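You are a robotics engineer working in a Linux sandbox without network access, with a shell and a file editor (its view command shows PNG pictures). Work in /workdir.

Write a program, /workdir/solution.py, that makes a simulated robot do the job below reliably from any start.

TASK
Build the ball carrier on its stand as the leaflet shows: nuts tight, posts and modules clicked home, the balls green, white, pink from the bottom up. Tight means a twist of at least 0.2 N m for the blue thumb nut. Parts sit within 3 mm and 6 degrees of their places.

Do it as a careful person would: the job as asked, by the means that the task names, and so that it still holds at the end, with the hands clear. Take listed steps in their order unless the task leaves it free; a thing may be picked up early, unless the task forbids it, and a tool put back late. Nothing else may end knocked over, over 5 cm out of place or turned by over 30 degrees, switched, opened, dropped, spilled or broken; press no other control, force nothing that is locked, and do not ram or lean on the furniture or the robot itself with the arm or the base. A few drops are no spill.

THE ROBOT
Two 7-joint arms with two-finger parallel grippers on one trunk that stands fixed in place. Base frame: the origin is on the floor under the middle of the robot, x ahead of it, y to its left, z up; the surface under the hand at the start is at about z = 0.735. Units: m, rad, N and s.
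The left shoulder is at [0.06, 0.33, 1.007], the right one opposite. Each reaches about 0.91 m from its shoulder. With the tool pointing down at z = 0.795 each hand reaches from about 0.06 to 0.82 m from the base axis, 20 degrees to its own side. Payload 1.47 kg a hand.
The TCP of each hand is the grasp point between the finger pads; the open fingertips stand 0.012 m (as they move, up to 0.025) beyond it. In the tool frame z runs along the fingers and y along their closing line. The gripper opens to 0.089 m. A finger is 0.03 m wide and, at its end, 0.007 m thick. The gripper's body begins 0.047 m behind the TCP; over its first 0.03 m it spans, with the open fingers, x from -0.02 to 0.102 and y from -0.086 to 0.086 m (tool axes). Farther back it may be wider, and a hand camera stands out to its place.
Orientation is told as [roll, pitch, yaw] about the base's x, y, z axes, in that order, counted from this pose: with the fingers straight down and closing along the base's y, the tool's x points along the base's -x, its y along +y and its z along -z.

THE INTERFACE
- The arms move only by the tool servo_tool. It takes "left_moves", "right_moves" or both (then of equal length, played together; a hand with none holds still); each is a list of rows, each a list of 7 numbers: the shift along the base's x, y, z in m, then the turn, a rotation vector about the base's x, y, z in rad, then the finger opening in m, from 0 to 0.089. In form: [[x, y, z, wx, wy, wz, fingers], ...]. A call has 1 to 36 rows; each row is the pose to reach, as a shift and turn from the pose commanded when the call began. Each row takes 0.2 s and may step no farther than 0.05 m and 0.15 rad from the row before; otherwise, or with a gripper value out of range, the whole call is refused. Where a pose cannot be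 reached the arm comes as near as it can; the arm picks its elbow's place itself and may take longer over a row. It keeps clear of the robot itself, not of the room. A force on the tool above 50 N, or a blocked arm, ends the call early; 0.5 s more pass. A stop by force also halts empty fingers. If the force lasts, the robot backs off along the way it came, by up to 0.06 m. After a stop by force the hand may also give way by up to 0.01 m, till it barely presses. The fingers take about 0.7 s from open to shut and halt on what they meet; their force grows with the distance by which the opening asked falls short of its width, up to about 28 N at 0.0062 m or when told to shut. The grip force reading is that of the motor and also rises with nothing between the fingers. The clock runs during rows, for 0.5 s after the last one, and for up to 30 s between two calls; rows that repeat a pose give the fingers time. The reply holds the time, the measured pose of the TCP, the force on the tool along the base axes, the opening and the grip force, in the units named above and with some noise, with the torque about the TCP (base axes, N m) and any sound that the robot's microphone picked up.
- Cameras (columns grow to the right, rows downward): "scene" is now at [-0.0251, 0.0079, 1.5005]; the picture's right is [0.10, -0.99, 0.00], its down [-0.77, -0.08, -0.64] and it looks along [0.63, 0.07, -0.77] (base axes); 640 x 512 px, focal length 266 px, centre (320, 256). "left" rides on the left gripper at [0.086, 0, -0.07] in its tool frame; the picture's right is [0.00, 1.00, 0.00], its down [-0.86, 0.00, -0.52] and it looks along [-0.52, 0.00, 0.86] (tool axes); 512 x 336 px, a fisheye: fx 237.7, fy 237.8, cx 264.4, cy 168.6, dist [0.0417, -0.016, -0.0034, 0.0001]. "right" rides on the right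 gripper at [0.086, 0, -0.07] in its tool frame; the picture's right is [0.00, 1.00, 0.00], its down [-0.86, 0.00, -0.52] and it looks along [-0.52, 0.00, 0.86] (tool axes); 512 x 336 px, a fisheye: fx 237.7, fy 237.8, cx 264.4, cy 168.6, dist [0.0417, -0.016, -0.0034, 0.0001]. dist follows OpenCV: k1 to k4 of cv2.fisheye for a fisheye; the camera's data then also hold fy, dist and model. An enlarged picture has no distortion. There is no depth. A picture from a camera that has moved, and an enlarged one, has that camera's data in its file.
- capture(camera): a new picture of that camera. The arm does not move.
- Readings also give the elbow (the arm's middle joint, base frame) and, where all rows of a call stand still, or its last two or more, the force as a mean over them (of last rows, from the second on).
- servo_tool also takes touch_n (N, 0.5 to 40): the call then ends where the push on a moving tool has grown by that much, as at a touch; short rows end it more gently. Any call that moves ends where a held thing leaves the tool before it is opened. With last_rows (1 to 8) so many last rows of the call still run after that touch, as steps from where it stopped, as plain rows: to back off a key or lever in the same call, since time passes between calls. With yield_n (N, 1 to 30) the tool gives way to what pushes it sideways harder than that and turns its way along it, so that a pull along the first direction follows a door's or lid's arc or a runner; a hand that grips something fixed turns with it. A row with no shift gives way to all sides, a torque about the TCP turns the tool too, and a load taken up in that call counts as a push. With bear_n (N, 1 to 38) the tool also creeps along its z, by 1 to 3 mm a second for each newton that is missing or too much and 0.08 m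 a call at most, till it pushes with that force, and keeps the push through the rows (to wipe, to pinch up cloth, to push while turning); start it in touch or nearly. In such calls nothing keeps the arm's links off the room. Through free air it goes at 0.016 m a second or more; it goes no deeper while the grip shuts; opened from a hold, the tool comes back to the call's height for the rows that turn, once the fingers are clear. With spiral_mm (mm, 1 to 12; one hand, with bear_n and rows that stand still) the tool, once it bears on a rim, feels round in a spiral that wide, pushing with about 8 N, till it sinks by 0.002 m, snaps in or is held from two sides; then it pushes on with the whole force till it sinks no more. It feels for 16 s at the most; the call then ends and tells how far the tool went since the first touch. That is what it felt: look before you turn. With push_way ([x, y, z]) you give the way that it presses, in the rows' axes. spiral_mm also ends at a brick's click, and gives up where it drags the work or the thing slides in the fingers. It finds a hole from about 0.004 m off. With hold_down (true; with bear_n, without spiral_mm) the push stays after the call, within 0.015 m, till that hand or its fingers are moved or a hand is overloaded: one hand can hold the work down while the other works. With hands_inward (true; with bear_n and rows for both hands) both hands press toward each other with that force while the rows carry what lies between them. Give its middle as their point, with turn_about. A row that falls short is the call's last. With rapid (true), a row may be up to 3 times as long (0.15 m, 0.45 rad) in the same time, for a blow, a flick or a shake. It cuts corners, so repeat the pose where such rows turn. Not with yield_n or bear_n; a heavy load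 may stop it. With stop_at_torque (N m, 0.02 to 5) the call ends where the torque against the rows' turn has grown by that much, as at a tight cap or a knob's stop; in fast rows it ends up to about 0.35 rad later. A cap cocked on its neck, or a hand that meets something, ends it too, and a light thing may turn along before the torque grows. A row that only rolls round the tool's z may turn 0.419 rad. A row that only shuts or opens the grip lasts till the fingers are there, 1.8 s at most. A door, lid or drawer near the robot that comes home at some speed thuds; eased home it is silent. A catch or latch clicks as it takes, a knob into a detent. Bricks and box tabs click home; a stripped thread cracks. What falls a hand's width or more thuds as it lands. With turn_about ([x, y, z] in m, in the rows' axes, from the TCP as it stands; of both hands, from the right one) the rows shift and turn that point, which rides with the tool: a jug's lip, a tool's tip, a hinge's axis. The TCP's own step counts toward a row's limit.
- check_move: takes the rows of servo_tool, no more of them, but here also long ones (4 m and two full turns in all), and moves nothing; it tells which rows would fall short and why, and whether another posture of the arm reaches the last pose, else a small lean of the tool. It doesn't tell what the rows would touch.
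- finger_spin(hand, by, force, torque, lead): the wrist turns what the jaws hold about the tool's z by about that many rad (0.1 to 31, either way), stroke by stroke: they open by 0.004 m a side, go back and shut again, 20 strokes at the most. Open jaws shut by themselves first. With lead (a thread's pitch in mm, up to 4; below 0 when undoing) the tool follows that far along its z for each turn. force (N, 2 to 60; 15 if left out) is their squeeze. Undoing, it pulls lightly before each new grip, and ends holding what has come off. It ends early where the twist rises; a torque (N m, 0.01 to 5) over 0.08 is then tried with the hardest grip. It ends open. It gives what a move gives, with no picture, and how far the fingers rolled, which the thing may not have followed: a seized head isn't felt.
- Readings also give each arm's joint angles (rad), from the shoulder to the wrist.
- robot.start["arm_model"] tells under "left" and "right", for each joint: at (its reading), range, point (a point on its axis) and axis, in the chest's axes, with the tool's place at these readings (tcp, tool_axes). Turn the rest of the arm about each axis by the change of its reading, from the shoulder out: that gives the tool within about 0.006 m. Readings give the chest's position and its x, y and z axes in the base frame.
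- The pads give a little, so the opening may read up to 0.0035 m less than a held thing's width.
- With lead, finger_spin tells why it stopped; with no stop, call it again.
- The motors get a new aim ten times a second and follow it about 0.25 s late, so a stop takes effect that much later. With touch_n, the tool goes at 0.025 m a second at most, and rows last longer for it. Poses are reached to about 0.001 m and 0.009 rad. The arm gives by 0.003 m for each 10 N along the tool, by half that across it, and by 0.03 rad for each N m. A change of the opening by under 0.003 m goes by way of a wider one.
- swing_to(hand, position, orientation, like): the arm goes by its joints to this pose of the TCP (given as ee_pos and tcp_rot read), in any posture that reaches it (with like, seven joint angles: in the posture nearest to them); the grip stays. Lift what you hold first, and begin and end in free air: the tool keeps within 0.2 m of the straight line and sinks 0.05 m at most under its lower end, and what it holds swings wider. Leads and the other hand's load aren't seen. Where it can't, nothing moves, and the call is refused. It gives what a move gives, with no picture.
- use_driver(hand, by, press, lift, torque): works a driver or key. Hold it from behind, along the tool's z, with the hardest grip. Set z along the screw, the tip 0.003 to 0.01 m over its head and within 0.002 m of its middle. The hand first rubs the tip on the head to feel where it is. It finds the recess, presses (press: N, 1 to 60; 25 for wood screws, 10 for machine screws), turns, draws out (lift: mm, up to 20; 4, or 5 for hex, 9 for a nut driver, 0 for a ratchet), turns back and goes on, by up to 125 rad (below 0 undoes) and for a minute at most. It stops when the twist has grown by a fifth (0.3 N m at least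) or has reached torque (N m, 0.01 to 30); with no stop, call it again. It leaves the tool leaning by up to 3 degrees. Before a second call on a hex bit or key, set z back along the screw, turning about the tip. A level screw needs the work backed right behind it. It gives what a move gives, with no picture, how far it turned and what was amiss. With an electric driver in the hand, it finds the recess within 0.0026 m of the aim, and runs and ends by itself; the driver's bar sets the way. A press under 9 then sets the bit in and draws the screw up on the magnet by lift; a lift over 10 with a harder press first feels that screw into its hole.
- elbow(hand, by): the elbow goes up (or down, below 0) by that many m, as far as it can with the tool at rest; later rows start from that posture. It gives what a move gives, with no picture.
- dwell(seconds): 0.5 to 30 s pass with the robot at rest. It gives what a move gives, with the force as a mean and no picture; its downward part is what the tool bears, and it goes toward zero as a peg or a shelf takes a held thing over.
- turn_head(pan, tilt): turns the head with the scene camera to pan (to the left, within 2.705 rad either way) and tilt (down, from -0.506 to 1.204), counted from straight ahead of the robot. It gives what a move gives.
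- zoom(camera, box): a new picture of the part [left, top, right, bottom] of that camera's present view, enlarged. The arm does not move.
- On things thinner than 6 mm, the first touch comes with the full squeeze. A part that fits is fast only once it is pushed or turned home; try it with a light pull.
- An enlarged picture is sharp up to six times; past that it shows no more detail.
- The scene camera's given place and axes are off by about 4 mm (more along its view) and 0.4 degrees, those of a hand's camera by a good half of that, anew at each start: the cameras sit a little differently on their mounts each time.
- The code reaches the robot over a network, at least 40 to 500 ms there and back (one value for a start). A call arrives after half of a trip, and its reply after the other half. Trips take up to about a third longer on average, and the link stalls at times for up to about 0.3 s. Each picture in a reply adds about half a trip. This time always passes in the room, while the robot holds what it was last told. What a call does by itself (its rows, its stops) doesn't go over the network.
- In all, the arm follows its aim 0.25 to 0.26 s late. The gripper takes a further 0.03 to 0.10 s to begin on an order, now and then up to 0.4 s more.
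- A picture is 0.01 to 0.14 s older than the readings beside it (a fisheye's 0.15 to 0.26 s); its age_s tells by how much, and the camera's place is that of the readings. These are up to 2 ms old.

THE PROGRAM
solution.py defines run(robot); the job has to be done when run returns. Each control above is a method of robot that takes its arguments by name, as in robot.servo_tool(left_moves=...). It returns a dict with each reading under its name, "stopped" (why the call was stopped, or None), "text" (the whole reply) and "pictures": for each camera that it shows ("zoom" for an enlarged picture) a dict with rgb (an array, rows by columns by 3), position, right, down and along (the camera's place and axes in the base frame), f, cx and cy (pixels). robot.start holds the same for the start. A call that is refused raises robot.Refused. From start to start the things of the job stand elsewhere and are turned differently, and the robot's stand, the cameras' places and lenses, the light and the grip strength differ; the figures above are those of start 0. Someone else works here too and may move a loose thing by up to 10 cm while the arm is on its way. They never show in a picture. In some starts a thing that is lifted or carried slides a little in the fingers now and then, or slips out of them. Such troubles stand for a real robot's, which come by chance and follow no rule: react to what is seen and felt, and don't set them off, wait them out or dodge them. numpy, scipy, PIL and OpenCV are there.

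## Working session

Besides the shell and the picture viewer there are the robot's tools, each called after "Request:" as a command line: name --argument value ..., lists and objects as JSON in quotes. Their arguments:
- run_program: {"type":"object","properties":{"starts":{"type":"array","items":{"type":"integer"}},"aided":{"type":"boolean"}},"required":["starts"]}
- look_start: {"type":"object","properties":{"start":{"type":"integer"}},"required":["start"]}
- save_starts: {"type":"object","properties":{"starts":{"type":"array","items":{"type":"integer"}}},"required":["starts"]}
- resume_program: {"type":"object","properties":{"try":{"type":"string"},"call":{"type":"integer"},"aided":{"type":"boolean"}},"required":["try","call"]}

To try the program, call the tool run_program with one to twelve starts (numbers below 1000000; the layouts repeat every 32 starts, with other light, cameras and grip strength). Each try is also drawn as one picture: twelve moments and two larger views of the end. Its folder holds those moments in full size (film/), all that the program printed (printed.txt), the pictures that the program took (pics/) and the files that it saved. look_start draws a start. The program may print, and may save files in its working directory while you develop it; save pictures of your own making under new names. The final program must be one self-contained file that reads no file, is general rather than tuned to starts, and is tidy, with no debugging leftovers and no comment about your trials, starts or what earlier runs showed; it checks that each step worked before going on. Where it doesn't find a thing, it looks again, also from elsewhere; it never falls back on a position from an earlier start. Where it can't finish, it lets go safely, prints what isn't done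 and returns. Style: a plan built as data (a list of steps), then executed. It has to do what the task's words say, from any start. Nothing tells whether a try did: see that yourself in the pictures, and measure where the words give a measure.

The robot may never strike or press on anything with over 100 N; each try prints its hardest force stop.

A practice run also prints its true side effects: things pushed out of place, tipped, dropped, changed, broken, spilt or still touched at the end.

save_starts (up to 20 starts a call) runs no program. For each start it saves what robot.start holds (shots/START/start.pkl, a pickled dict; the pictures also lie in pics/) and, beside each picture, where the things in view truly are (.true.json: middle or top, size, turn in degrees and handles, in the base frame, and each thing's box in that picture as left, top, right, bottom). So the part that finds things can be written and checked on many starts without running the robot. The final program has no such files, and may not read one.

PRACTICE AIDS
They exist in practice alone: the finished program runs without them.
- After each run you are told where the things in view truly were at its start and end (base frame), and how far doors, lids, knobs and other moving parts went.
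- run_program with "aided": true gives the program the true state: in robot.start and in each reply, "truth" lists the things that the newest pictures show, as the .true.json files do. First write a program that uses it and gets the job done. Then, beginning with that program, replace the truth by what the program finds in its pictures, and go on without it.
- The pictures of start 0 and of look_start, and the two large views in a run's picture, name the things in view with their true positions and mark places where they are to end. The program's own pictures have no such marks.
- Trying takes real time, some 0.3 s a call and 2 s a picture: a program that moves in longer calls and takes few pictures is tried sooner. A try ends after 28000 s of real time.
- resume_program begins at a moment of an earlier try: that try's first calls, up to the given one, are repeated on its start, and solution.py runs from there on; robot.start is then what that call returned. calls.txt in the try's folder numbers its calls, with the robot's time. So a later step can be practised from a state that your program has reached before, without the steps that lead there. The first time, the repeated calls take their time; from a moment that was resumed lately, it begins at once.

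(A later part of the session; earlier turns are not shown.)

```bash
cd /workdir; diff -r /tmp/src_031pre src | head -400
```

```text
diff -r /tmp/src_031pre/20_parts.py src/20_parts.py
11a12,13
> FRAMES = ("teal frame", "purple frame")
> ROLLING = ("wheelset", "post", *BALLS)
119c121
<     **dict.fromkeys(("nut", "battery", "receiver", "wheelset", "teal frame", "purple frame"), [(35, 0, 0), (65, 0, 0)]),
---
>     **dict.fromkeys(("nut", "battery", "receiver", "wheelset", *FRAMES), [(35, 0, 0), (65, 0, 0)]),
139c141
<     if name.endswith("frame") and frame[2, 2] < 0:
---
>     if name in FRAMES and frame[2, 2] < 0:
163c165
< ALONG_Y, ALONG_X, ANY_WAY = (0, 180), (90, 270), tuple(range(0, 360, 15))
---
> ALONG_Y, ALONG_X, SLANTWISE, ANY_WAY = (0, 180), (90, 270), (45, 135, 225, 315), tuple(range(0, 360, 15))
175c177
<     "post": [Grip((0, 0, z), width, 20, 0, ANY_WAY) for z, width in ((130, 12), (95, 12), (52, 15.6))],
---
>     "post": [Grip((0, 0, z), width, 20, 0, ANY_WAY) for z, width in ((136, 12), (95, 12), (52, 15.6))],
177,179c179,181
<     + [Grip((side * 20, side * 20, 3), 17.6, 2, 7.5, (45, 135, 225, 315)) for side in BOTH],
<     **{f"{colour} frame": [Grip((0, 0, 6.5), 64.4, 5, 1.3, ALONG_Y + ALONG_X, play=1)]
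<        for colour in ("teal", "purple")},
---
>     + [Grip((side * 20, side * 20, 3), 17.6, 2, 7.5, SLANTWISE) for side in BOTH],
>     **{name: [Grip((0, 0, 6.5), 64.4, 5, 1.3, ALONG_Y + ALONG_X, play=1)]
>        + [Grip((side * 33.5, side * 33.5, 6.5), 18.5, 5, 1.3, SLANTWISE, play=0) for side in BOTH] for name in FRAMES},
diff -r /tmp/src_031pre/30_vision.py src/30_vision.py
12a13
> OWN_TOP, ALL_TOPS = ("bench",), ("bench", "wood")       # the colours of this bench, and of the next one too
25c26
<         self.fields = {}
---
>         self.fields, self.masks = {}, {}
67,70c68,71
<     @cached_property
<     def bench_top(self):
<         """A mask of the bench top, with all that lies on it."""
<         _, labels, stats, _ = cv2.connectedComponentsWithStats((self.field("bench", 3) > 0.7).astype(np.uint8))
---
>     def bench_mask(self, tops):
>         """A mask of the bench tops of these colours, with all that lies on them."""
>         coloured = sum(self.field(colour, 3) for colour in tops) > 0.7
>         _, labels, stats, _ = cv2.connectedComponentsWithStats(coloured.astype(np.uint8))
77,78c78,81
<     def over_bench(self, points):
<         return cv2.remap(self.bench_top, self.project(points).astype(np.float32), None, cv2.INTER_NEAREST) > 0
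---
>     def over_bench(self, points, tops=OWN_TOP):
>         if tops not in self.masks:
>             self.masks[tops] = self.bench_mask(tops)
>         return cv2.remap(self.masks[tops], self.project(points).astype(np.float32), None, cv2.INTER_NEAREST) > 0
diff -r /tmp/src_031pre/35_search.py src/35_search.py
18a19,23
> def square(middle, half):
>     """The area round a point, as its lowest and highest x and y."""
>     return np.array([np.subtract(middle[:2], half), np.add(middle[:2], half)])
> 
> 
72c77
< def search(view, name, centre, half_spans, others=(), count=5, bounded=True, rests=(UPRIGHT,)):
---
> def search(view, name, centre, half_spans, others=(), count=5, tops=OWN_TOP, rests=(UPRIGHT,)):
75c80
<     A bounded search leaves out what lies beyond the bench top's edges.
---
>     Given the colours of bench tops, it leaves out what lies beyond their edges.
78c83
<         return ~view.covered(grid, others) & (view.over_bench(grid - UP * shape.middle[2]) if bounded else True)
---
>         return ~view.covered(grid, others) & (view.over_bench(grid - UP * shape.middle[2], tops) if tops else True)
171,172c176,177
<     fresh = sampled.pop("new") * np.max([*sampled.values()], 0) * view.shows(grid)
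<     fresh = cv2.GaussianBlur(fresh, (0, 0), shape.radius / (8 * MM))
---
>     fresh = sampled.pop("new") * np.max([*sampled.values()], 0) * (view.over_bench(grid, ALL_TOPS) | (grid[..., 0] > area[:, 0].mean()))
>     fresh = cv2.GaussianBlur(fresh * view.shows(grid), (0, 0), shape.radius / (8 * MM))
diff -r /tmp/src_031pre/40_arm.py src/40_arm.py
30c30
< PALM = Shape([block("", (0, 0, -62.5), (40, 104, 29), 4)])
---
> PALM = Shape([block("", (3, 0, -62.5), (46, 104, 29), 4)])
diff -r /tmp/src_031pre/50_world.py src/50_world.py
9c9,10
< RANK_COST = dict.fromkeys(("post", *BALLS), 2.5)    # of each later grip of a part, where that is more than usual
---
> # The cost of each later grip of a part, where that is more than usual.
> RANK_COST = {**dict.fromkeys(("post", *BALLS), 2.5), **dict.fromkeys(FRAMES, 6)}
diff -r /tmp/src_031pre/60_plan.py src/60_plan.py
49c49
<     Step("teal frame", "deck", (RACK_X, 0, 80), "fall", 105, 45),
---
>     Step("teal frame", "deck", (RACK_X, 0, 80), "fall", 105, 48),
diff -r /tmp/src_031pre/70_eyes.py src/70_eyes.py
3a4
> WIDE_AREA = np.array([[0.22, -0.8], [0.98, 0.86]])      # as far as a hand can fetch what has rolled away
115,117c116,118
<     def spots(self, view, name, centre, half_spans, least=SURE, itself=None, rests=(UPRIGHT,)):
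<         """Poses of a thing of that name in a view, at places that no other is known to fill."""
<         found = search(view, name, centre, half_spans, self.world.others(itself), rests=rests)
---
>     def spots(self, view, name, area, least=SURE, itself=None, **options):
>         """Poses of a thing of that name on an area in a view, at places that no other is known to fill."""
>         found = search(view, name, area.mean(0), np.ptp(area, axis=0) / 2, self.world.others(itself), **options)
120,124c121,126
<     def sweep(self, first):
<         """Views by the hands of patches all over the work area, from one point outward."""
<         patches = [np.array([x, y, TABLE_Z]) for x in (0.72, 0.42) for y in (-0.27, 0.05, 0.4)]
<         for patch in sorted([first * [1, 1, 0] + UP * TABLE_Z, *patches], key=lambda patch: length(patch - first)):
<             view = self.peek(self.mover.arms, patch, 0.34, 0.22)
---
>     def sweep(self, first, area):
>         """Views by the hands of patches all over an area, from one point outward."""
>         right, left = area[:, 1] + [0.23, -0.26]
>         ys = np.linspace(right, left, round((left - right) / 0.35) + 1)
>         for middle in sorted([first[:2], *product((0.72, 0.42), ys)], key=lambda middle: length(middle - first[:2])):
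>             view = self.peek(self.mover.arms, np.array([*middle, TABLE_Z]), 0.34, 0.22)
126c128
<                 yield view, patch
---
>                 yield view, square(middle, 0.22)
130,131c132
<         centre, half_spans = WORK_AREA.mean(0), np.ptp(WORK_AREA, axis=0) / 2
<         for frame in self.spots(self.view, name, centre, half_spans, least):
---
>         for frame in self.spots(self.view, name, WORK_AREA, least):
133,135c134,136
<         hints = self.spots(self.view, name, centre, half_spans, 0.35) + [pose([*centre, TABLE_Z])]
<         for view, patch in self.sweep(hints[0][:3, 3]):
<             for frame in self.spots(view, name, patch, (0.22, 0.22)):
---
>         hints = [frame[:3, 3] for frame in self.spots(self.view, name, WORK_AREA, 0.35)] + [WORK_AREA.mean(0)]
>         for view, patch in self.sweep(hints[0], WORK_AREA):
>             for frame in self.spots(view, name, patch):
144c145
<         for aside in (0.01, 0.8):
---
>         for aside in (0.01, 0.8, -0.89):
153c154
<             for frame in self.spots(view, name, WORK_AREA.mean(0), np.ptp(WORK_AREA, axis=0) / 2)[:1]:
---
>             for frame in self.spots(view, name, WIDE_AREA if name == "gear" else WORK_AREA)[:1]:
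224c225
<                     for frame in self.spots(view, thing.name, thing.middle, (0.16, 0.16), SURE, thing)[:1]:
---
>                     for frame in self.spots(view, thing.name, square(thing.middle, 0.16), SURE, thing)[:1]:
256c257,258
<         for ray in changes(self.view, self.before or self.view, thing.shape, WORK_AREA):
---
>         area, tops = (WIDE_AREA, ALL_TOPS) if thing.name in ROLLING else (WORK_AREA, OWN_TOP)
>         for ray in changes(self.view, self.before or self.view, thing.shape, area):
261c263
<         for frame in self.spots(self.view, thing.name, WORK_AREA.mean(0), np.ptp(WORK_AREA, axis=0) / 2, 0.45, thing)[:2]:
---
>         for frame in self.spots(self.view, thing.name, area, 0.45, thing, tops=tops)[:2]:
265,266c267,269
<         for view, patch in self.sweep(last):
<             for frame in self.spots(view, thing.name, patch, (0.22, 0.22), 0.4, thing, RESTS.get(thing.name, [UPRIGHT])[:4])[:2]:
---
>         rests = RESTS.get(thing.name, [UPRIGHT])[:4]
>         for view, patch in self.sweep(last, area):
>             for frame in self.spots(view, thing.name, patch, 0.4, thing, tops=tops, rests=rests)[:2]:
280c283,284
<             if height < -0.012 or not self.view.over_bench(foot).all() or not self.world.vacant(name, frame, thing):
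---
>             adrift = (self.view.shows(foot) & ~self.view.over_bench(foot, ALL_TOPS)).all()
>             if height < -0.012 or adrift or not self.world.vacant(name, frame, thing):
311c315
<             found = search(view, thing.name, thing.middle, (thing.shape.radius + 0.02,) * 2, others, 2, False)
---
>             found = search(view, thing.name, thing.middle, (thing.shape.radius + 0.02,) * 2, others, 2, None)
diff -r /tmp/src_031pre/80_handling.py src/80_handling.py
128a129
>         far = length(apply(kept, shape.hull) - apply(slid, shape.hull)).max() > 0.01
130c131
<             hold.pose = inverse(arm.tool) @ (kept if share > 0.6 * slid_share else slid)
---
>             hold.pose = inverse(arm.tool) @ (kept if share > (0.88 if far else 0.6) * slid_share else slid)
183a185,186
>         if hold.height(frame) > 2 * SEATED and not thing.astray and frame is not hold.origin:
>             raise Trouble(f"something is in the way of the {thing.name}")
diff -r /tmp/src_031pre/85_choosing.py src/85_choosing.py
9d8
< ROLLING = ("wheelset", "post", *BALLS)      # these are kept well away from the bench's edge
39a39
>         self.tried = []             # each part that was to be set aside, with the place for its middle
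103a104,111
>     def off_limits(self, view, centre):
>         """Points round a centre that lie beyond the bench's edges, and those where unknown things lie on it."""
>         grid = level_grid(centre, (0.3, 0.62), 0.01)
>         shown, on_bench = view.shows(grid), view.over_bench(grid)
>         known = cv2.dilate(view.covered(grid, self.world.others()).astype(np.uint8), np.ones((5, 5))) > 0
>         bare = view.sample(np.full(len(grid), "bench"), grid, 3) > 0.4
>         return grid[shown & ~on_bench], grid[shown & on_bench & ~known & ~bare]
> 
105,110c113,121
<         """Poses for a part that rests in that way on bare bench and well away from the work, the roomiest first."""
<         stand = self.world.one("stand").frame
<         grid = level_grid(stand[:3, 3] + [-0.1, 0.03, 0], (0.17, 0.44), 0.02).reshape(-1, 3)
<         wider = level_grid(stand[:3, 3] + [-0.1, 0.03, 0], (0.25, 0.52), 0.01)
<         beyond = wider[~view.over_bench(wider) & view.shows(wider)]
<         tree = cKDTree(np.vstack([cloud, beyond])[:, :2])
---
>         """Poses for a part that rests in that way on bare bench and well away from the work, the roomiest first.
> 
>         What may roll is kept away from the bench's edge, and any part from where it has been taken before.
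>         """
>         centre = self.world.one("stand").frame[:3, 3] + [-0.1, 0.03, 0]
>         grid = level_grid(centre, (0.17, 0.44), 0.02).reshape(-1, 3)
>         beyond, unknown = self.off_limits(view, centre)
>         tree = cKDTree(np.vstack([cloud, beyond, unknown])[:, :2])
>         used = sum(length(grid[:, :2] - place[:2]) < 0.06 for other, place in self.tried if other is thing)
125c136
<             merit -= 0.2 * brink * (1 - 0.6 * np.sin(yaw) * (thing.name == "wheelset"))
---
>             merit -= 0.2 * brink * (1 - 0.6 * np.sin(yaw) * (thing.name == "wheelset")) + 0.005 * used ** 2
diff -r /tmp/src_031pre/90_build.py src/90_build.py
84a85
>                 self.planner.tried.append((move.thing, apply(spot, move.thing.shape.middle)))
```

```bash
cd /workdir; time python dev/t8.py 4,15 2>&1 | cut -c1-170 | tail -50
```

```text
4 <wheelset l0/0.0 to 502,-148> <deck l0/0.0 to 502,131> wheels:l0/1.8 <motor r10/0.9 to 422,-142> <pink ball l-10/1.0 to 482,-48> <receiver l-40/22.5 to 422,31> post:l10
15 <wheelset l0/0.0 to 452,-161> <battery l0/0.2 to 592,-101> wheels:l0/1.7 <nut l20/3.1 to 512,18> receiv:r-10/2.5 post:r-30/8.5 [post 22s] post:r20/5.3 post:r-20/4.5 po
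real	2m58.961s
user	2m57.624s
sys	0m0.634s
```

```bash
cd /workdir; cat /tmp/b4.py; cat dev/rr.py; cat src/85_choosing.py
```

```text
exec(open('/workdir/dev/rr.py').read())
def head(r,k): return View(stitched(r.picture(k-1),r.picture(k)))
ims=[]
for s in (96,100,103,112,111,108):
    r=Run('031_start%d'%s); v=head(r,8); w=World(); w.things+=[Thing(*t) for t in pickle.load(open(r.R+'world00.pkl','rb'))]
    st=w.one('stand').frame[:3,3]
    f=locate(v,'leaflet',pose(st+[0.145,-0.87,0]),0.09,0.15); f=locate(v,'leaflet',f[0],0.02,0.04)
    print(s,((f[0][:3,3]-st)/MM).round(),round(np.degrees(yaw_of(f[0]))),round(f[1],2),[((t.frame[:3,3]-st)/MM).round()[:2] for t in w.named('leaflet')+w.named('gear')], v.rgb.shape)
    im=np.ascontiguousarray(v.picture['rgb'][...,::-1].astype(np.uint8))
    for q in v.project(outline(v,SHAPES['leaflet'],f[0])[0]): cv2.circle(im,tuple(q.astype(int)),2,(0,0,255),-1)
    ims.append(cv2.resize(im,None,fx=.55,fy=.55,interpolation=cv2.INTER_AREA))
sheet(ims,2)
# reviews of held parts, rebuilt from a run's pictures and log
exec(open('/workdir/dev/dl.py').read())
import json,re
sys.path.insert(0,'/workdir/dev'); from pic import picmap
def parse_frame(s):
    m=re.match(r'\[(\S+) (\S+) (\S+) y(\S+?)(?: t(\S+),(\S+))?\]',s); x,y,z,yaw=map(float,m.groups()[:4]); t=[float(v or 0) for v in m.groups()[4:]]
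    return moved(pose([x*MM,y*MM,z*MM+TABLE_Z],np.radians(yaw)),rotation_vector=np.radians([*t,0]))
class Run:
    def __init__(s,run):
        s.run=run; s.R='/workdir/runs/%s/'%run; s.pics=picmap(run); s.log=open(s.R+'log.txt').read().replace('np.float64','').splitlines(); s.mount={}; s.bench={}
        for l in s.log:
            if m:=re.match(r'(\d+) \S+ calibrated (\w+) \d+ \S+ \((.*?)\) \((.*?)\)',l):
                s.mount[m[2]]=pose(np.array(m[3].split(),float)*MM,rotation=turn(np.radians(np.array(m[4].split(),float))))
                ks=[k for k in s.pics if k<=int(m[1])][-4:]; s.bench[m[2]]=np.median([View(s.picture(k)).bench for k in ks],0)
        s.arms={}
        for l in open(s.R+'arms.txt'):
            if m:=re.match(r'(\d+) \w+ ([lr]) (\[.*?\]) (\[.*?\]) q .* w (\S+)',l): s.arms[int(m[1])]=({'l':'left','r':'right'}[m[2]],pose(eval(m[3]),rotation=Rotation.from_euler('xyz',eval(m[4])).as_matrix()@POINTING_DOWN),float(m[5]))
    def picture(s,k):
        d=json.load(open(s.pics[k][:-3]+'json')); d['rgb']=cv2.imread(s.pics[k])[...,::-1]
        return d
    def arm(s,k): return s.arms[max(c for c in s.arms if c<=k)]
    def view(s,k):
        side,tool,w=s.arm(k); v=View(s.picture(k),s.mount[side],s.bench[side]); v.jaws=[(jaws_shape(round(w/MM)),tool),(PALM,tool)]; return v
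    def world(s,k):
        i=[int(l.split()[4]) for l in s.log if '=== STEP' in l and int(l.split()[0])<=k][-1]
        w=World(); w.things+=[Thing(*t) for t in pickle.load(open(s.R+'world%02d.pkl'%i,'rb'))]; return w
    def reviews(s,name,first=True):
        cur=None
        for l in s.log:
            if m:=re.match(r'\d+ \S+ MOVE (.*?) (left|right)',l): cur=m[1]
            if ' review ' in l and cur==name:
                k=int(l.split()[0]); yield k,parse_frame(re.search(r'\[.*?\]',l)[0]),l
                if first: cur=None
# ---------------------------------------------------------------- choosing

EASY = 2.0          # a move that costs less leaves room for error
AWKWARD = 4.5       # a move that costs more is worth some preparation
HOPELESS = 40       # a part that costs more to take is not tried
RIGHTING = 20       # what it adds to a move's cost to turn a part up
FINGER_ROOM = {"nut": 8 * MM}       # how far above the bench a small part that was turned over may be let go
ROOM = 0.045        # the clear bench that a part is best set down with, on every side


def tips(frame):
    """By how many quarter turns a pose has fallen over."""
    return int(np.digitize(tilt_of(frame), (0.5, 2)))


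def rests_after(name, frame):
    """The ways to rest that are a quarter turn nearer to upright than a pose."""
    return [rest for rest in RESTS.get(name, [UPRIGHT]) if tips(resting(name, rest)) == tips(frame) - 1]


def tops_of(thing):
    """Points on which a fingertip can rest on a part: the one nearest to its middle, and others all over it."""
    skin = thing.skin
    heights = np.array([skin[close, 2].max() for close in cKDTree(skin[:, :2]).query_ball_point(skin[:, :2], 0.017)])
    tops = skin[skin[:, 2] > heights - 1.5 * MM]
    points = [tops[length(tops - thing.middle).argmin()]]
    for _ in range(5):
        points.append(tops[length(tops[:, None] - points).min(1).argmax()])
    return [near(tops, point, 0.012).mean(0) for point in points]


class Planner:
    """Decides which hand moves which part where."""

    def __init__(self, world, arms):
        self.world, self.arms = world, arms
        self.passed = {}            # where each part lay when it was found to be out of the way
        self.cleared = Counter()    # how often each part has been set aside for each step
        self.tried = []             # each part that was to be set aside, with the place for its middle

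    def carrier(self, index):
        """The carrier as it will be when the plan has come to that step."""
        return np.vstack([self.world.one("stand").skin]
                         + [apply(step.target(self.world), SHAPES[step.part].skin) for step in PLAN[:index]])

    def cloud_at(self, index, *left_out):
        """All that will stand on the bench when the plan has come to that step."""
        return np.vstack([self.carrier(index)] + [
            thing.skin for thing in self.world.standing(*left_out)
            if thing.state == "fixed" or thing.state == "loose" and turn_of(thing.name) >= index])

    def fetch(self, step, without=None, bound=np.inf):
        """The cheapest way to bring a part straight to the carrier; the nearer part if two are alike."""
        best, berth = None, step.berth(self.world)
        for thing in sorted(self.world.named(step.part, "loose"), key=lambda thing: length(thing.middle - berth.frame[:3, 3])):
            if thing is not without:
                picker = Picker(self.arms, thing, self.world.cloud(thing, without))
                best = picker.best(berth, best.cost - 0.5 if best else bound) or best
        return best

    def endangered(self, step):
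        """Loose parts that will be hard to take once the carrier has grown, and whether each lies in its very way."""
        for thing in self.world.things:
            if thing.state != "loose" or thing.name == "post" or turn_of(thing.name) <= PLAN.index(step):
                continue
            if length(self.passed.get(thing, UP) - thing.middle) < 5 * MM:
                continue
            index = turn_of(thing.name)
            gap = thing.shape.gap(thing.frame, self.carrier(index)[len(SHAPES["stand"].skin):], 0.13)
            if gap < 8 * MM:
                yield thing, True
                continue
            if gap < 0.13 and not (later := Picker(self.arms, thing, self.cloud_at(index, thing))).best(bound=EASY):
                now = Picker(self.arms, thing, self.world.cloud(thing)).best()
                if now and not later.best(bound=now.cost + 1):
                    yield thing, False
            self.passed[thing] = thing.middle

    def scene_of(self, step, without=None):
        """A step's part at its place, and those of its kind that are still loose."""
        return np.vstack([apply(step.target(self.world), SHAPES[step.part].skin)]
                         + [thing.skin for thing in self.world.named(step.part, "loose") if thing is not without])

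    def neighbours(self, step):
        """The loose parts that lie close to a step's part or to its place, the nearest first."""
        tree = cKDTree(self.scene_of(step)[:, :2])
        distances = {thing: tree.query(thing.skin[:, :2])[0].min()
                     for thing in self.world.things if thing.state == "loose" and thing.name != "post"}
        return [thing for thing in sorted(distances, key=distances.get) if distances[thing] < 0.095]

    def preparations(self, step, cost):
        """Parts that are worth setting aside before a step of that cost, each with what that may cost."""
        neighbours = self.neighbours(step)
        for thing in neighbours:
            if self.fetch(step, thing, min(cost - 2.5, 2 * AWKWARD)):
                yield thing, max(cost, 3 * AWKWARD)
        for thing in neighbours:
            if thing.name == step.part:
                yield thing, 1.3 * cost - 3.4
        for thing in neighbours:
            if thing.name != step.part and cost > 4 * AWKWARD:
                yield thing, cost

    def off_limits(self, view, centre):
        """Points round a centre that lie beyond the bench's edges, and those where unknown things lie on it."""
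        grid = level_grid(centre, (0.3, 0.62), 0.01)
        shown, on_bench = view.shows(grid), view.over_bench(grid)
        known = cv2.dilate(view.covered(grid, self.world.others()).astype(np.uint8), np.ones((5, 5))) > 0
        bare = view.sample(np.full(len(grid), "bench"), grid, 3) > 0.4
        return grid[shown & ~on_bench], grid[shown & on_bench & ~known & ~bare]

    def clear_spots(self, thing, step, view, cloud, rest):
        """Poses for a part that rests in that way on bare bench and well away from the work, the roomiest first.

        What may roll is kept away from the bench's edge, and any part from where it has been taken before.
        """
        centre = self.world.one("stand").frame[:3, 3] + [-0.1, 0.03, 0]
        grid = level_grid(centre, (0.17, 0.44), 0.02).reshape(-1, 3)
        beyond, unknown = self.off_limits(view, centre)
        tree = cKDTree(np.vstack([cloud, beyond, unknown])[:, :2])
        used = sum(length(grid[:, :2] - place[:2]) < 0.06 for other, place in self.tried if other is thing)
        brink = np.maximum(0, 0.13 - cKDTree(beyond[:, :2]).query(grid[:, :2])[0]) * (thing.name in ROLLING)
        work = cKDTree(np.vstack([self.carrier(len(PLAN)), self.scene_of(step, thing)])[:, :2])
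        lying = resting(thing.name, rest)
        folds = folds_of(thing.name, lying)
        rim = contour(*apply(lying, thing.shape.hull).max(0)[:2], 0.01, 0.012)[0]
        spots = []
        for yaw in np.arange(0, 2 * np.pi / folds, np.pi / 2) if folds else [0.0]:
            points = grid[:, None] + np.vstack([rim, rim / 2]) @ turn(UP * yaw).T
            bare = view.sample(np.full(len(grid), "bench"), points, 1).mean(1)
            vacated = thing.shape.distances(apply(inverse(thing.frame), points)).min(-1) < 0.02
            bare += vacated.mean(1)
            room = np.minimum(tree.query(points[..., :2])[0], 0.6 * work.query(points[..., :2])[0]).min(1)
            reach = np.max([length(grid[:, :2] - arm.shoulder[:2]) for arm in self.arms], 0)
            merit = np.minimum(room, ROOM) - 0.1 * np.maximum(reach - 0.58, 0) - 0.02 * length(grid - thing.middle)
            merit -= 0.2 * brink * (1 - 0.6 * np.sin(yaw) * (thing.name == "wheelset")) + 0.005 * used ** 2
            spots += [(merit[k], pose(grid[k], yaw)) for k in np.flatnonzero((bare > 0.85) & (room > 0.012))]
        chosen = []
        for _, frame in sorted(spots, key=lambda spot: -spot[0]):
            if all(length(frame[:3, 3] - other[:3, 3]) > 0.05 or yaw_of(frame) != yaw_of(other) for other in chosen):
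                chosen.append(frame)
                yield frame @ lying

    def onward(self, thing, frame, bound):
        """The cheapest move that would take a part on from a pose: to the carrier or, if it lies, toward upright."""
        index, best = turn_of(thing.name), None
        picker = Picker(self.arms, replace(thing, frame=frame), self.cloud_at(index, thing))
        bound = min(bound, 3 * AWKWARD + RIGHTING * (tips(frame) > 0))
        if not tips(frame) or thing.name == "post":
            return picker.best(PLAN[index].berth(self.world), bound)
        foot = [*picker.thing.middle[:2], TABLE_Z + FINGER_ROOM.get(thing.name, 0)]
        for rest, yaw in product(rests_after(thing.name, frame), np.arange(4) * np.pi / 2):
            best = picker.best(Berth(pose(foot, yaw) @ resting(thing.name, rest)), best.cost - 2 if best else bound) or best
        return best

    def aside(self, thing, step, view, bound=np.inf, rest=UPRIGHT):
        """The cheapest move to a clear spot from which a hand can later take the part on, and that spot."""
        picker = Picker(self.arms, thing, self.world.cloud(thing))
        easiest = picker.best(bound=min(bound, HOPELESS))
        if not easiest:
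            return None, None
        left = tips(resting(thing.name, rest))
        tipped = tips(thing.frame) > left
        least, short = easiest.cost + RIGHTING * tipped, FINGER_ROOM.get(thing.name, 0) * tipped
        if thing.name == "post" and rest == UPRIGHT:
            spots = [frame for frame in self.world.sockets()
                     if all(length(post.frame[:3, 3] - frame[:3, 3]) > 0.01 for post in self.world.named("post"))]
        else:
            spots = islice(self.clear_spots(thing, step, view, picker.cloud, rest), 40)
        best = None, None
        for count, frame in enumerate(spots):
            move = picker.best(Berth(moved(frame, UP * short)), min(bound, 2 * least + 2 * AWKWARD))
            onward = move and self.onward(thing, frame, bound - move.cost)
            if onward:
                best, bound = (move, frame), move.cost + onward.cost
            if best[0] and bound < least + RIGHTING * (left > 0) + 0.5 + 0.3 * count:
                break
        return best

    def clear_away(self, thing, step, view, bound=np.inf, rest=UPRIGHT):
        """The same as aside, unless the part would stay as it is or has been moved twice for this step."""
        move, spot = self.aside(thing, step, view, bound, rest) if self.cleared[step, thing] < 2 else (None, None)
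        if not move or length(apply(spot, thing.shape.hull) - apply(thing.frame, thing.shape.hull)).max() < 0.015:
            return None, None
        self.passed[thing] = apply(spot, thing.shape.middle)
        return move, spot

    def touching(self, thing, point, shift=np.zeros(3), bound=4 * AWKWARD):
        """The cheapest way under a bound to set the closed fingertips on a point of a part and draw it along."""
        best, cloud = None, around(self.world.cloud(thing), point + shift / 2)
        for lean, yaw, arm in product((0, 15, -15, 30, -30), range(0, 360, 30), self.arms):
            axes = tool_axes(np.radians(yaw)) @ turn([0, np.radians(lean), 0])
            corner = -np.sign(round(axes[2, 0], 2)) * FINGER_HALF * MM * shift.any()
            tool = pose(point - axes @ [corner, 0, tip_reach(0)], rotation=axes)
            ends = [tool, moved(tool, shift)]
            cost = slant_cost(tool) + strain(arm, ends + [moved(end, UP * 0.02) for end in ends])
            if cost < bound:
                cost += 4 * crowding(min(clearance(arm, at, 0, cloud) for at in [tool] + glide(*ends, 0.015)))
            if cost < bound:
                cost += max(headroom_cost(arm, end, 0, cloud) for end in ends)
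                best, bound = (Touch(arm, thing, tool, shift, cost), cost) if cost < bound else (best, bound)
        return best

    def slides(self, thing, view, later):
        """The level shifts that a part can slide along to get more room from a cloud, the best first.

        A chassis on edge is pulled over onto its foot if there is room for that, or else only lengthwise.
        """
        shape, cloud, found = thing.shape, self.world.cloud(thing), []
        least, present = min(0, shape.gap(thing.frame, cloud, ROOM)) - MM, shape.gap(thing.frame, later, ROOM)
        footprint = apply(thing.frame, shape.hull[None]) * [1, 1, 0] + UP * TABLE_Z
        on_edge = thing.name == "chassis" and tips(thing.frame) == 1

        def free(shift, cloud=cloud):
            return (shape.gap(moved(thing.frame, shift), cloud, 0) >= least
                    and view.over_bench(footprint + shift + 0.02 * unit(shift)).all())

        pull = -0.035 * unit(thing.frame[:3, 2] * [1, 1, 0])
        firm = self.world.cloud(*(other for other in self.world.things if other.state == "loose"))
        if on_edge and all(free(part * pull, firm) for part in (0.5, 1, 1.5)):
            return [pull]
        for yaw in yaw_of(thing.frame) + np.arange(0, 16, 8 if on_edge else 1) * np.pi / 8:
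            for shift in takewhile(free, np.arange(1, 17)[:, None] * 0.012 * turn(UP * yaw)[:, 0]):
                if (room := shape.gap(moved(thing.frame, shift), later, ROOM)) > present + 2 * MM:
                    found.append((room - 0.1 * length(shift), shift))
        chosen = []
        for _, shift in sorted(found, key=lambda one: -one[0]):
            if all(length(shift - other) > 0.015 + 0.2 * length(shift) for other in chosen):
                chosen.append(shift)
        return chosen[:12]

    def dragging(self, thing, step, view):
        """The best way to draw a part out into the open, unless it has been moved often for this step; or None."""
        if self.cleared[step, thing] >= 4 or thing.name in BALLS:
            return None
        best, bound, later, points = None, np.inf, self.cloud_at(turn_of(thing.name), thing), tops_of(thing)
        for rank, shift in enumerate(self.slides(thing, view, later)):
            pick = Picker(self.arms, replace(thing, frame=moved(thing.frame, shift)), later).best(bound=min(bound, HOPELESS))
            for point in points:
                cost = (pick.cost if pick else 2 * HOPELESS - 100 * length(shift)) + 0.3 * rank + 30 * length(point - points[0])
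                touch = cost < bound and self.touching(thing, point, shift, min(bound - cost, 4 * AWKWARD))
                if touch:
                    best, bound = touch, cost + touch.cost
        return best

    def rescue(self, thing, step, view):
        """The move that takes a fallen part back toward upright, and the spot where it ends."""
        if thing.name == step.part and (tilt_of(thing.frame) < 0.3 or thing.name == "post"):
            picker = Picker(self.arms, thing, self.world.cloud(thing))
            direct = picker.best(step.berth(self.world), AWKWARD + 1.2 * RIGHTING * tips(thing.frame))
            if direct:
                return direct, None
        for rest in dict.fromkeys([UPRIGHT, *rests_after(thing.name, thing.frame)]):
            move, spot = self.aside(thing, step, view, rest=rest)
            if move:
                return move, spot
        same = max(RESTS.get(thing.name, [UPRIGHT]), key=lambda rest: resting(thing.name, rest)[2, :3] @ thing.frame[2, :3])
        return self.clear_away(thing, step, view, rest=same)

    def next_move(self, step, view):
        """The next move or drag toward a step, with the spot on the bench where a move ends, if it ends on one."""
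        for thing in self.world.things:
            if thing.state == "loose" and thing.astray:
                move, spot = self.rescue(thing, step, view)
                if move := move or self.dragging(thing, step, view):
                    return move, spot
        for thing, blocking in self.endangered(step):
            move, spot = self.clear_away(thing, step, view)
            if move := move or blocking and self.dragging(thing, step, view):
                return move, spot
        direct = self.fetch(step)
        if direct and (direct.cost < AWKWARD or step.part == "post"):
            return direct, None
        for thing, bound in self.preparations(step, direct.cost if direct else np.inf):
            move, spot = self.clear_away(thing, step, view, bound)
            if move:
                return move, spot
        for thing in self.world.named(step.part, "loose"):
            if move := direct or self.dragging(thing, step, view):
                return move, None
        raise Trouble(f"no hand can bring the {step.part}")
```

```bash
cd /workdir; cat dev/t8.py; cat src/70_eyes.py
```

```text
# offline planner check on true layouts
exec(open('/workdir/dev/t6.py').read().split("if __name__")[0])
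STANDS={0:(611,105),1:(610,207),2:(574,109),3:(528,63),4:(619,160),5:(516,14),6:(672,55),7:(516,58),9:(567,119),11:(627,53),13:(571,152),14:(529,174),15:(677,118),17:(585,108),18:(523,108),8:(522,210)}
class FakeArm(Arm):
    def __init__(s,side): s.side=side; s.sign=1 if side=='left' else -1; s.shoulder=np.array([0.06,s.sign*0.33,1.007]); s.shunned=[]
class FakeView:
    def __init__(s,c): s.c=c
    def shows(s,p): return np.ones(p.shape[:-1],bool)
    def covered(s,p,o): return np.zeros(p.shape[:-1],bool)
    def over_bench(s,p,t=0): return s.sample(0,p,0)>0
    def sample(s,col,p,b): return ((p[...,0]>s.c[0]-0.265)&(p[...,1]>s.c[1]-0.44)).astype(float)
def layout(k):
    fs=sorted(glob.glob('/workdir/runs/0[12]*_start%d/world00.pkl'%k)+glob.glob('/workdir/runs/0[2-9]*_start%d/world00.pkl'%(k+32)))
    if fs and fs[-1]>'/workdir/runs/017':
        w=World(); w.things+=[Thing(*t) for t in pickle.load(open(fs[-1],'rb'))]
        return w,FakeView(w.one('stand').frame[:3,3])
    w=World(); c=np.array([*STANDS[k],735])*MM
    for n,d,yaw in (('stand',(0,0),-90),('post holder',(58,-300),90),('ball tray',(-10,-300),90),('wheel tray',(33,274),90),('gear',(-77,505),0),('leaflet',(148,10),0),('leaflet',(148,800),0)):
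        w.things.append(Thing(n,pose(c+np.array([*d,0])*MM,np.radians(yaw)),'fixed'))
    for x in (-69,-23,23,69): w.things.append(Thing('post',w.one('post holder').frame@pose([x*MM,0,0.015])))
    for n,ts in truth(k).items():
        for t in ts:
            if n not in SHAPES: continue
            yaw=np.radians(t['yaw']); p=np.array(t['centre'])-turn(UP*yaw)@SHAPES[n].middle; p[2]=max(0.735,p[2]) if n=='wheelset' or 'ball' in n else 0.735
            w.things.append(Thing(n,pose(p,yaw)))
    return w,FakeView(c)
def log(*a): pass
if __name__=='__main__':
  arms=[FakeArm('left'),FakeArm('right')]
  for k in map(int,sys.argv[1].split(',')):
    w,view=layout(k); out=[]; T0=time.time(); P=Planner(w,arms)
    for st in PLAN:
        t0=time.time()
        for tries in range(8):
            try: move,spot=P.next_move(st,view)
            except Trouble as e: out.append('%s:NONE'%st.part); move=None; break
            if spot is None: break
            out.append('<%s %s%d/%.1f to %d,%d>'%(move.thing.name,move.arm.side[0],round(np.degrees(np.arcsin((move.thing.frame@move.pick.tool)[2,0]))),move.cost,*(spot[:2,3]*1e3))); move.thing.frame=spot
        th=move.thing if move else w.named(st.part,'loose')[0]
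        if move:
            a=move.arm; berth=st.berth(w)
            s=moved(th.frame@move.pick.tool,UP*LIFT); g=moved(berth.frame@move.place.tool,UP*berth.hover)
            r=route(a,s,g,None,move.pick.width,w.cloud(th),(th.shape,inverse(move.pick.tool)))
            if move.cost>1.5 or not r: out.append('%s:%s%d/%.1f%s'%(st.part[:6],a.side[0],round(np.degrees(np.arcsin((move.thing.frame@move.pick.tool)[2,0]))),move.cost,'' if r else ' NOROUTE'))
        th.frame=st.target(w); th.state='built'; th.step=st
        if time.time()-t0>10: out.append('[%s %.0fs]'%(st.part[:4],time.time()-t0))
    print(k,' '.join(out),'%.0fs'%(time.time()-T0),flush=True)
# ------------------------------------------------------------------ looking

WORK_AREA = np.array([[0.24, -0.5], [0.92, 0.66]])
WIDE_AREA = np.array([[0.22, -0.8], [0.98, 0.86]])      # as far as a hand can fetch what has rolled away
FIXTURES = ("post holder", "ball tray", "wheel tray")
SWING_Z = 1.1                                # the tool is above all things, even if it dips
SURE = 0.55                                  # a search's score that leaves no doubt
RECOGNISED = 0.72                            # the same for the share of a lost part's edges
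PROPPED = (1, 1, 6 * MM, 0.04, 0.04, 1)      # the freedom of a thing that may lie on a tray
MEASURED = (2 * MM, 2 * MM, 0.3 * MM, 0.01, 0.01, 0.03)     # the same for one whose pose is known well
CARRYING_STEP = 0.016                        # of a row, with a part in the hand
# The share of its edges that a part shows from close by if it stands upright.
LEAST_SHARE = {"chassis": 0.35, "nut": 0.6, "headlamp": 0.68, "motor": 0.55, "battery": 0.72, "receiver": 0.65}


class Mover:
    """Takes the hands from place to place, one at a time and clear of all that is known."""

    def __init__(self, link, world):
        self.link, self.world = link, world
        self.arms = [Arm(link, side) for side in ("left", "right")]

    def travel(self, arm, goal):
        """Take an empty hand somewhere, with the other one out of the way."""
        for other in self.arms:
            if other is not arm:
                self.park(other)
        if arm.parked or arm.twisted:
            self.swing(arm, raised(arm, goal, SWING_Z))
        arm.parked = False
        self.lead(arm, self.way(arm, arm.aim, goal))

    def way(self, arm, start, goal, load=None):
        path = route(arm, start, goal, arm.roll, max(arm.opening, arm.width), self.world.cloud(), load)
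        if path is None:
            raise Trouble("no clear way for the hand")
        return resampled([start] + path, CARRYING_STEP if load else 0.035)

    def lead(self, arm, way):
        stop = arm.follow(way, still=1)
        if stop and (stop != "out of reach" or length(arm.tool[:3, 3] - way[-1][:3, 3]) > 0.01):
            raise Trouble(stop)

    def swing(self, arm, goal):
        """Take an empty hand up above all things, and there into a fresh posture."""
        if arm.aim[2, 3] < SWING_Z - 0.01:
            top = raised(arm, arm.aim, SWING_Z)
            path = route(arm, arm.aim, top, arm.roll, arm.width, self.world.cloud())
            arm.follow(resampled([arm.aim] + (path or [backed(arm.aim, LOOK_BACK), top]), 0.035))
        return arm.tool[2, 3] > SWING_Z - 0.02 and arm.swing(goal)

    def park(self, arm):
        """Take an arm out of the way and out of the head's view."""
        goal = pose([0.27, arm.sign * 0.54, SWING_Z], rotation=tool_axes(arm.sign * 2.6))
        if not arm.parked and not self.swing(arm, goal):
            self.lead(arm, self.way(arm, arm.aim, goal))
        arm.parked = True

    def vantage(self, arms, point, distance, yaws=np.arange(0, 360, 30), unlike=None):
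        """A hand and its pose for a look at the point; the yaws count from the arm's bearing.

        The look is steep; or, given earlier views, slanting, open and from another side than they.
        """
        ray, cloud = np.array([-0.375, 0, 0.927]), around(self.world.cloud(), point)
        options = []
        for farther, lean, yaw, arm in product((1, 1.3), (0, 20, -20, 40, -40), yaws, arms):
            axes = tool_axes(arm.bearing(point) + np.radians(yaw)) @ turn([0, np.radians(lean), 0])
            tool = pose(point - axes @ (CAMERA[:3, 3] + farther * distance * ray), rotation=axes)
            options.append(((lean / 25) ** 2 + 10 * (farther - 1) + strain(arm, [tool]) + 0.3 * arm.parked, arm, tool))
        eyes = np.array([apply(tool, CAMERA[:3, 3]) for _, _, tool in options])
        sights = unit(eyes - point)
        costs = np.array([cost for cost, _, _ in options]) + 10 * np.abs((1 if unlike is None else 0.9) - sights[:, 2])
        if unlike is not None:
            costs += 6 * sum((shape.struck(frame, point + 0.015 * sights, sights) >= 0 for shape, frame in self.world.others()), 0)
            costs += sum(8 * np.maximum(0, 1 - length(sights - unit(view.eye - point)) / 0.7) for view in unlike)
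        for index in np.argsort(costs):
            _, arm, tool = options[index]
            if costs[index] < np.inf and clearance(arm, tool, OPEN, cloud) > MARGIN and tool[2, 3] > CRUISE_Z:
                return arm, tool
        return None, None


class Lookout:
    """Keeps the world up to date by the head's camera and the hands'."""

    def __init__(self, link, world, mover):
        self.link, self.world, self.mover = link, world, mover
        self.mount = np.eye(4)
        self.lens = self.view = self.before = None

    def overview(self):
        """The whole work area from the head, with the arms out of the way."""
        for arm in self.mover.arms:
            self.mover.park(arm)
        if self.lens is None:
            self.link.call("turn_head", pan=0.08, tilt=0.9)
            self.lens = self.link.call("capture", camera="scene")["pictures"]["scene"]
        corners = View(self.lens).project(np.array([[x, y, TABLE_Z] for x, y in product(*WORK_AREA.T)]))
        (left, top), (right, bottom) = corners.min(0).astype(int), corners.max(0).astype(int)
        width = int(0.56 * (right - left))
        top = (top + bottom) // 2 - int(0.45 * width)
        tiles = [self.link.call("zoom", camera="scene", box=[int(x), int(top), int(x + width), int(top + 0.8 * width)])
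                 for x in (left, right - width)]
        self.view = View(stitched(*(tile["pictures"]["zoom"] for tile in tiles)), self.mount)
        return self.view

    def peek(self, arms, point, distance, radius, **options):
        """A hand's view of a patch of the bench, or None if no hand gets there."""
        arm, tool = self.mover.vantage(arms, point, distance, **options)
        if arm is None:
            return None
        arm.opening = OPEN
        self.mover.travel(arm, tool)
        return arm.look(point + radius * np.array([[1, 0, 0], [-1, 0, 0], [0, 1, 0], [0, -1, 0]]))

    def spots(self, view, name, area, least=SURE, itself=None, **options):
        """Poses of a thing of that name on an area in a view, at places that no other is known to fill."""
        found = search(view, name, area.mean(0), np.ptp(area, axis=0) / 2, self.world.others(itself), **options)
        return [frame for frame, score in found if score > least and self.world.vacant(name, frame, itself)]

    def sweep(self, first, area):
        """Views by the hands of patches all over an area, from one point outward."""
        right, left = area[:, 1] + [0.23, -0.26]
        ys = np.linspace(right, left, round((left - right) / 0.35) + 1)
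        for middle in sorted([first[:2], *product((0.72, 0.42), ys)], key=lambda middle: length(middle - first[:2])):
            view = self.peek(self.mover.arms, np.array([*middle, TABLE_Z]), 0.34, 0.22)
            if view:
                yield view, square(middle, 0.22)

    def seek(self, name, least=SURE):
        """The pose of a thing that stands upright: looked for from the head, then by the hands."""
        for frame in self.spots(self.view, name, WORK_AREA, least):
            return frame
        hints = [frame[:3, 3] for frame in self.spots(self.view, name, WORK_AREA, 0.35)] + [WORK_AREA.mean(0)]
        for view, patch in self.sweep(hints[0], WORK_AREA):
            for frame in self.spots(view, name, patch):
                return frame
        raise Trouble(f"the {name} is nowhere to be seen")

    def survey(self):
        """Find the fixtures and all the parts, and set the cameras right. Tells that it is through."""
        world, view = self.world, self.overview()
        world.things.clear()
        world.things.append(Thing("stand", self.seek("stand"), "fixed"))
        for aside in (0.01, 0.8, -0.89):
            guess = pose(world.one("stand").frame[:3, 3] + [0.145, aside, 0])
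            frame = locate(view, "leaflet", guess, 0.09, 0.15)[0]
            world.things.append(Thing("leaflet", locate(view, "leaflet", frame, 0.02, 0.04)[0], "fixed"))
        for name in FIXTURES:
            world.things.append(Thing(name, self.seek(name, least=0.47), "fixed"))
        world.things += [Thing("post", frame) for frame in world.sockets()]
        unseen = [step.part for step in PLAN if step.part != "post"] + ["gear"]
        for name in sorted(unseen, key=lambda name: name == "white ball"):
            for frame in self.spots(view, name, WIDE_AREA if name == "gear" else WORK_AREA)[:1]:
                world.things.append(Thing(name, frame, "fixed" if name == "gear" else "loose"))
                unseen.remove(name)
        if "deck" in unseen:
            world.things.append(Thing("deck", self.seek("deck")))
            unseen.remove("deck")
        for arm in self.mover.arms[::-1]:
            self.calibrate_hand(arm)
        self.calibrate_head()
        for name in unseen:
            if name != "gear":
                world.things.append(Thing(name, self.seek(name)))
        return True

    def calibrate_hand(self, arm):
        """Measure how a hand's camera sits and tints, by looking at both ends of the deck from two sides."""
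        deck = self.world.one("deck")
        for _ in range(3):
            views = [self.peek([arm], apply(deck.frame, [x, 0, 0.01]), 0.19, 0.085, yaws=yaws)
                     for x, yaws in ((-0.06, (90, 60)), (0.06, (90, 60)), (0.06, (270, 240)), (-0.06, (270, 240)))]
            views = [view for view in views if view]
            if len(views) > 2:
                arm.bench, others = np.median([view.bench_colour() for view in views], 0), self.world.others(deck)
                for view in views:
                    view.bench = arm.bench
                start = locate(views[0], "deck", deck.frame, 0.025, 0.05, others)[0]
                mount, frame, share = calibrate(views, deck.shape, start, others)
                log("calibrated", arm.side, len(views), share, mount[:3, 3] / MM, np.degrees(turn_between(np.eye(4), mount)), frame)
                if share > 0.6:
                    arm.mount = mount
                    return
            self.refresh()
        raise Trouble("a hand's camera could not be set right")

    def calibrate_head(self):
        """Correct the head's camera, and all that it found, by what the hands see of the fixtures."""
        eye, axes = self.view.eye, self.view.frame[:3, :3]
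        rows, offsets, measured = [], [], {}
        for thing in map(self.world.one, ("wheel tray", "stand", "post holder")):
            view = self.peek(self.mover.arms, thing.middle, 0.2 if thing.name == "stand" else 0.3, thing.shape.radius + 0.02)
            if view is None:
                continue
            frame, share, guess = max(((*locate(view, thing.name, guess, 0.025, 0.04, self.world.others(thing)), guess)
                                       for guess in both_ways(thing.name, thing.frame)), key=lambda tried: tried[1])
            log("fixture", thing.name, share, frame, thing.frame)
            if share > 0.4:
                thing.frame, measured[thing] = guess, frame
                for end in (thing.shape.low, thing.shape.high):
                    seen, true = apply(thing.frame, end), apply(frame, end)
                    for normal in np.linalg.svd([seen - eye])[2][1:]:
                        rows.append(np.hstack([normal @ axes, np.cross(seen - eye, normal) @ axes]))
                        offsets.append((true - seen) @ normal)
        if self.world.one("stand") not in measured:
            raise Trouble("the stand could not be measured")
        step = robust_step(np.array(rows), np.array(offsets), 0.1, 0.03, [4 * MM] * 3 + [0.007] * 3, np.zeros(6))
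        change = self.view.frame @ pose(step[:3], rotation=turn(step[3:])) @ inverse(self.view.frame)
        self.mount = self.mount @ pose(step[:3], rotation=turn(step[3:]))
        self.view.remount(self.mount)
        for thing in self.world.things:
            ray = apply(change, thing.middle) - self.view.eye
            shift = self.view.eye + ray * (thing.middle[2] - self.view.eye[2]) / ray[2] - thing.middle
            thing.frame = measured.get(thing, moved(thing.frame, shift, UP * yaw_of(change)))
        for post, frame in zip(self.world.named("post"), self.world.sockets()):
            post.frame = frame

    def refresh(self):
        """Check from the head that the loose parts lie where they were; look for those that are lost."""
        view = self.overview()
        for thing in self.world.things:
            if thing.state == "loose" and thing.name != "post" and not thing.astray or thing.name == "gear":
                if locate(view, thing.name, thing.frame, 5 * MM, 0.04, self.world.others(thing))[1] < 0.45:
                    for frame in self.spots(view, thing.name, square(thing.middle, 0.16), SURE, thing)[:1]:
                        if length(apply(frame, thing.shape.middle) - thing.middle) > 0.012:
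                            log("moved", thing.name, thing.frame, frame)
                            thing.frame, thing.examined = frame, False
        for thing in self.world.things:
            if thing.state == "lost":
                self.find(thing)
        self.before = view

    def find(self, thing):
        """Look for a part that has fallen or was moved, and measure it from close by.

        The longer that takes, the poorer a fit will do.
        """
        tried, best, sure = [], (None, 0), min(RECOGNISED, LEAST_SHARE.get(thing.name, 1) + 0.2)
        for point in self.leads(thing):
            if all(length(point - other) > 0.035 for other in tried):
                tried.append(point)
                frame, share = self.examine(thing, point)
                if share > 0.4 and length(apply(frame, thing.shape.middle) - point) > 0.035:
                    frame, share = self.examine(thing, apply(frame, thing.shape.middle), frame)
                best = max(best, (frame, share), key=lambda one: one[1])
            if best[1] > sure - 0.025 * len(tried):
                break
        if best[1] < sure - 0.2:
            raise Trouble(f"the {thing.name} is nowhere to be seen")
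        thing.frame, thing.state, thing.examined = best[0], "loose", True
        log("found", thing.name, thing.frame, thing.astray)

    def leads(self, thing):
        """Points near which a lost part may lie, the likeliest first."""
        cloud, last = self.world.cloud(), thing.middle
        area, tops = (WIDE_AREA, ALL_TOPS) if thing.name in ROLLING else (WORK_AREA, OWN_TOP)
        for ray in changes(self.view, self.before or self.view, thing.shape, area):
            for height in (0.015, 0.07, 0.15, 0.24):
                point = self.view.eye + ray * (TABLE_Z + height - self.view.eye[2]) / ray[2]
                if height < 0.02 or length(cloud - point).min() < 0.03:
                    yield point
        for frame in self.spots(self.view, thing.name, area, 0.45, thing, tops=tops)[:2]:
            yield apply(frame, thing.shape.middle)
        below = near(cloud[cloud[:, 2] < last[2]], last, 0.02)
        yield np.array([*last[:2], below[:, 2].max(initial=TABLE_Z) + 0.015])
        rests = RESTS.get(thing.name, [UPRIGHT])[:4]
        for view, patch in self.sweep(last, area):
            for frame in self.spots(view, thing.name, patch, 0.4, thing, tops=tops, rests=rests)[:2]:
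                yield apply(frame, thing.shape.middle)

    def examine(self, thing, point, guess=None):
        """The pose of a part that lies near a point in any way, seen from three sides, and how well it fits."""
        name, shape, views = thing.name, thing.shape, []
        span = shape.radius + 0.05
        for _ in range(3):
            view = self.peek(self.mover.arms, point, 0.16 + 0.7 * shape.radius, span, unlike=views)
            views += [view] if view else []
        cloud = self.world.cloud(thing)

        def credit(frame):
            height, foot = lowest(shape, frame), np.array([[[*apply(frame, shape.middle)[:2], TABLE_Z]]])
            adrift = (self.view.shows(foot) & ~self.view.over_bench(foot, ALL_TOPS)).all()
            if height < -0.012 or adrift or not self.world.vacant(name, frame, thing):
                return 0
            return 1 if height > -4 * MM and min(height, shape.gap(frame, cloud, 0.01)) < 7 * MM else 0.5

        guesses = [thing.frame if guess is None else guess] + sketches(views, name, point, span)
        frame, share = reconstruct(views, name, guesses, self.world.others(thing), credit)
        log("examine", name, point / MM, len(views), share, frame, keep(views, name, point, self.world))
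        if frame is None or len(views) < 2:
            return None, 0
        frame = straightened(name, facing(views, name, frame))
        grounded = lowest(shape, frame) < (7 if shape.gap(frame, cloud, 0.01) > 7 * MM else 3) * MM
        for rest in RESTS.get(name, [UPRIGHT]) if grounded else ():
            lying = resting(name, rest)
            error = np.cross(frame[:3, :3] @ lying[2, :3], UP)
            if frame[2, :3] @ lying[2, :3] > 0 and length(error) < min(0.1, 4 * MM / shape.radius):
                frame = turned(frame, shape.middle, error)
                frame = fit(views, shape, moved(frame, -UP * lowest(shape, frame)), LYING, self.world.others(thing))[0]
        return frame, share

    def inspect(self, arm, thing):
        """Measure a loose thing from close by. Tells whether it is there."""
        view = arm.look(apply(thing.frame, thing.shape.hull), 22)
        others = self.world.others(thing)
        if thing.examined:
            grounded = abs(lowest(thing.shape, thing.frame)) < 0.1 * MM
            frame, share = locate(view, thing.name, thing.frame, 4 * MM, 0, others, np.minimum(MEASURED, LYING if grounded else 1))
        elif thing.name == "post":
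            frame, share = locate(view, "post", thing.frame, 4 * MM, 0, others, (1, 1, MM, 0.02, 0.02, 1e-5))
        elif thing.shape.radius > 0.1:
            frame, share = locate(view, thing.name, thing.frame, 7 * MM, 0.03, others)
        else:
            found = search(view, thing.name, thing.middle, (thing.shape.radius + 0.02,) * 2, others, 2, None)
            frame, share = found[0] if found else (thing.frame, 0)
            frame = facing([view], thing.name, frame)
            if any(tray.shape.gap(tray.frame, apply(frame, thing.shape.skin), MM) < MM
                   for tray in map(self.world.one, FIXTURES)):
                frame, share = fit([view], thing.shape, frame, PROPPED if thing.name in FOLDS else PROPPED[:3] + (1e-5,) * 3,
                                   others, (4, 3, 2, 1.5, 1.2, 1.2))
        log("inspect", thing.name, share, frame, thing.frame)
        there = share > (0.33 if thing.examined else LEAST_SHARE.get(thing.name, 0.5))
        if there:
            off = yaw_of(frame) - yaw_of(thing.frame)
            same = off - wrap(off, 2 * np.pi / FOLDS[thing.name]) if thing.name in FOLDS else off
            thing.frame = frame if thing.examined else frame @ pose(yaw=-same)
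        return there

    def confirm(self, arm, thing, step):
        """Whether a part that a hand has just left is seen at its place on the carrier."""
        shape, place, others = thing.shape, thing.frame, self.world.others(thing)
        view = arm.look(near(thing.skin, place[:3, 3], 0.085), 22)
        if thing.name in BALLS:
            cap = thing.skin[length(thing.skin - thing.middle - 0.026 * unit(UP + unit(view.eye - thing.middle))) < 0.014]
            colour = np.full(len(cap), shape.solids[0].colour)
            log("verify", view.sample(colour, cap).mean(), place, place)
            if view.sample(colour, cap).mean() > 0.4:
                return True
        else:
            frame, share = fit([view], shape, place, MEASURED, others, (4, 3, 2, 1.2, 1.2))
            log("verify", share, frame, place)
            if share > 0.48 and step.fits(facing([view], thing.name, frame), place):
                return True
        frame, share = self.examine(thing, thing.middle)
        return share > min(0.52, LEAST_SHARE.get(thing.name, 1) + 0.1) and step.fits(frame, place)
```

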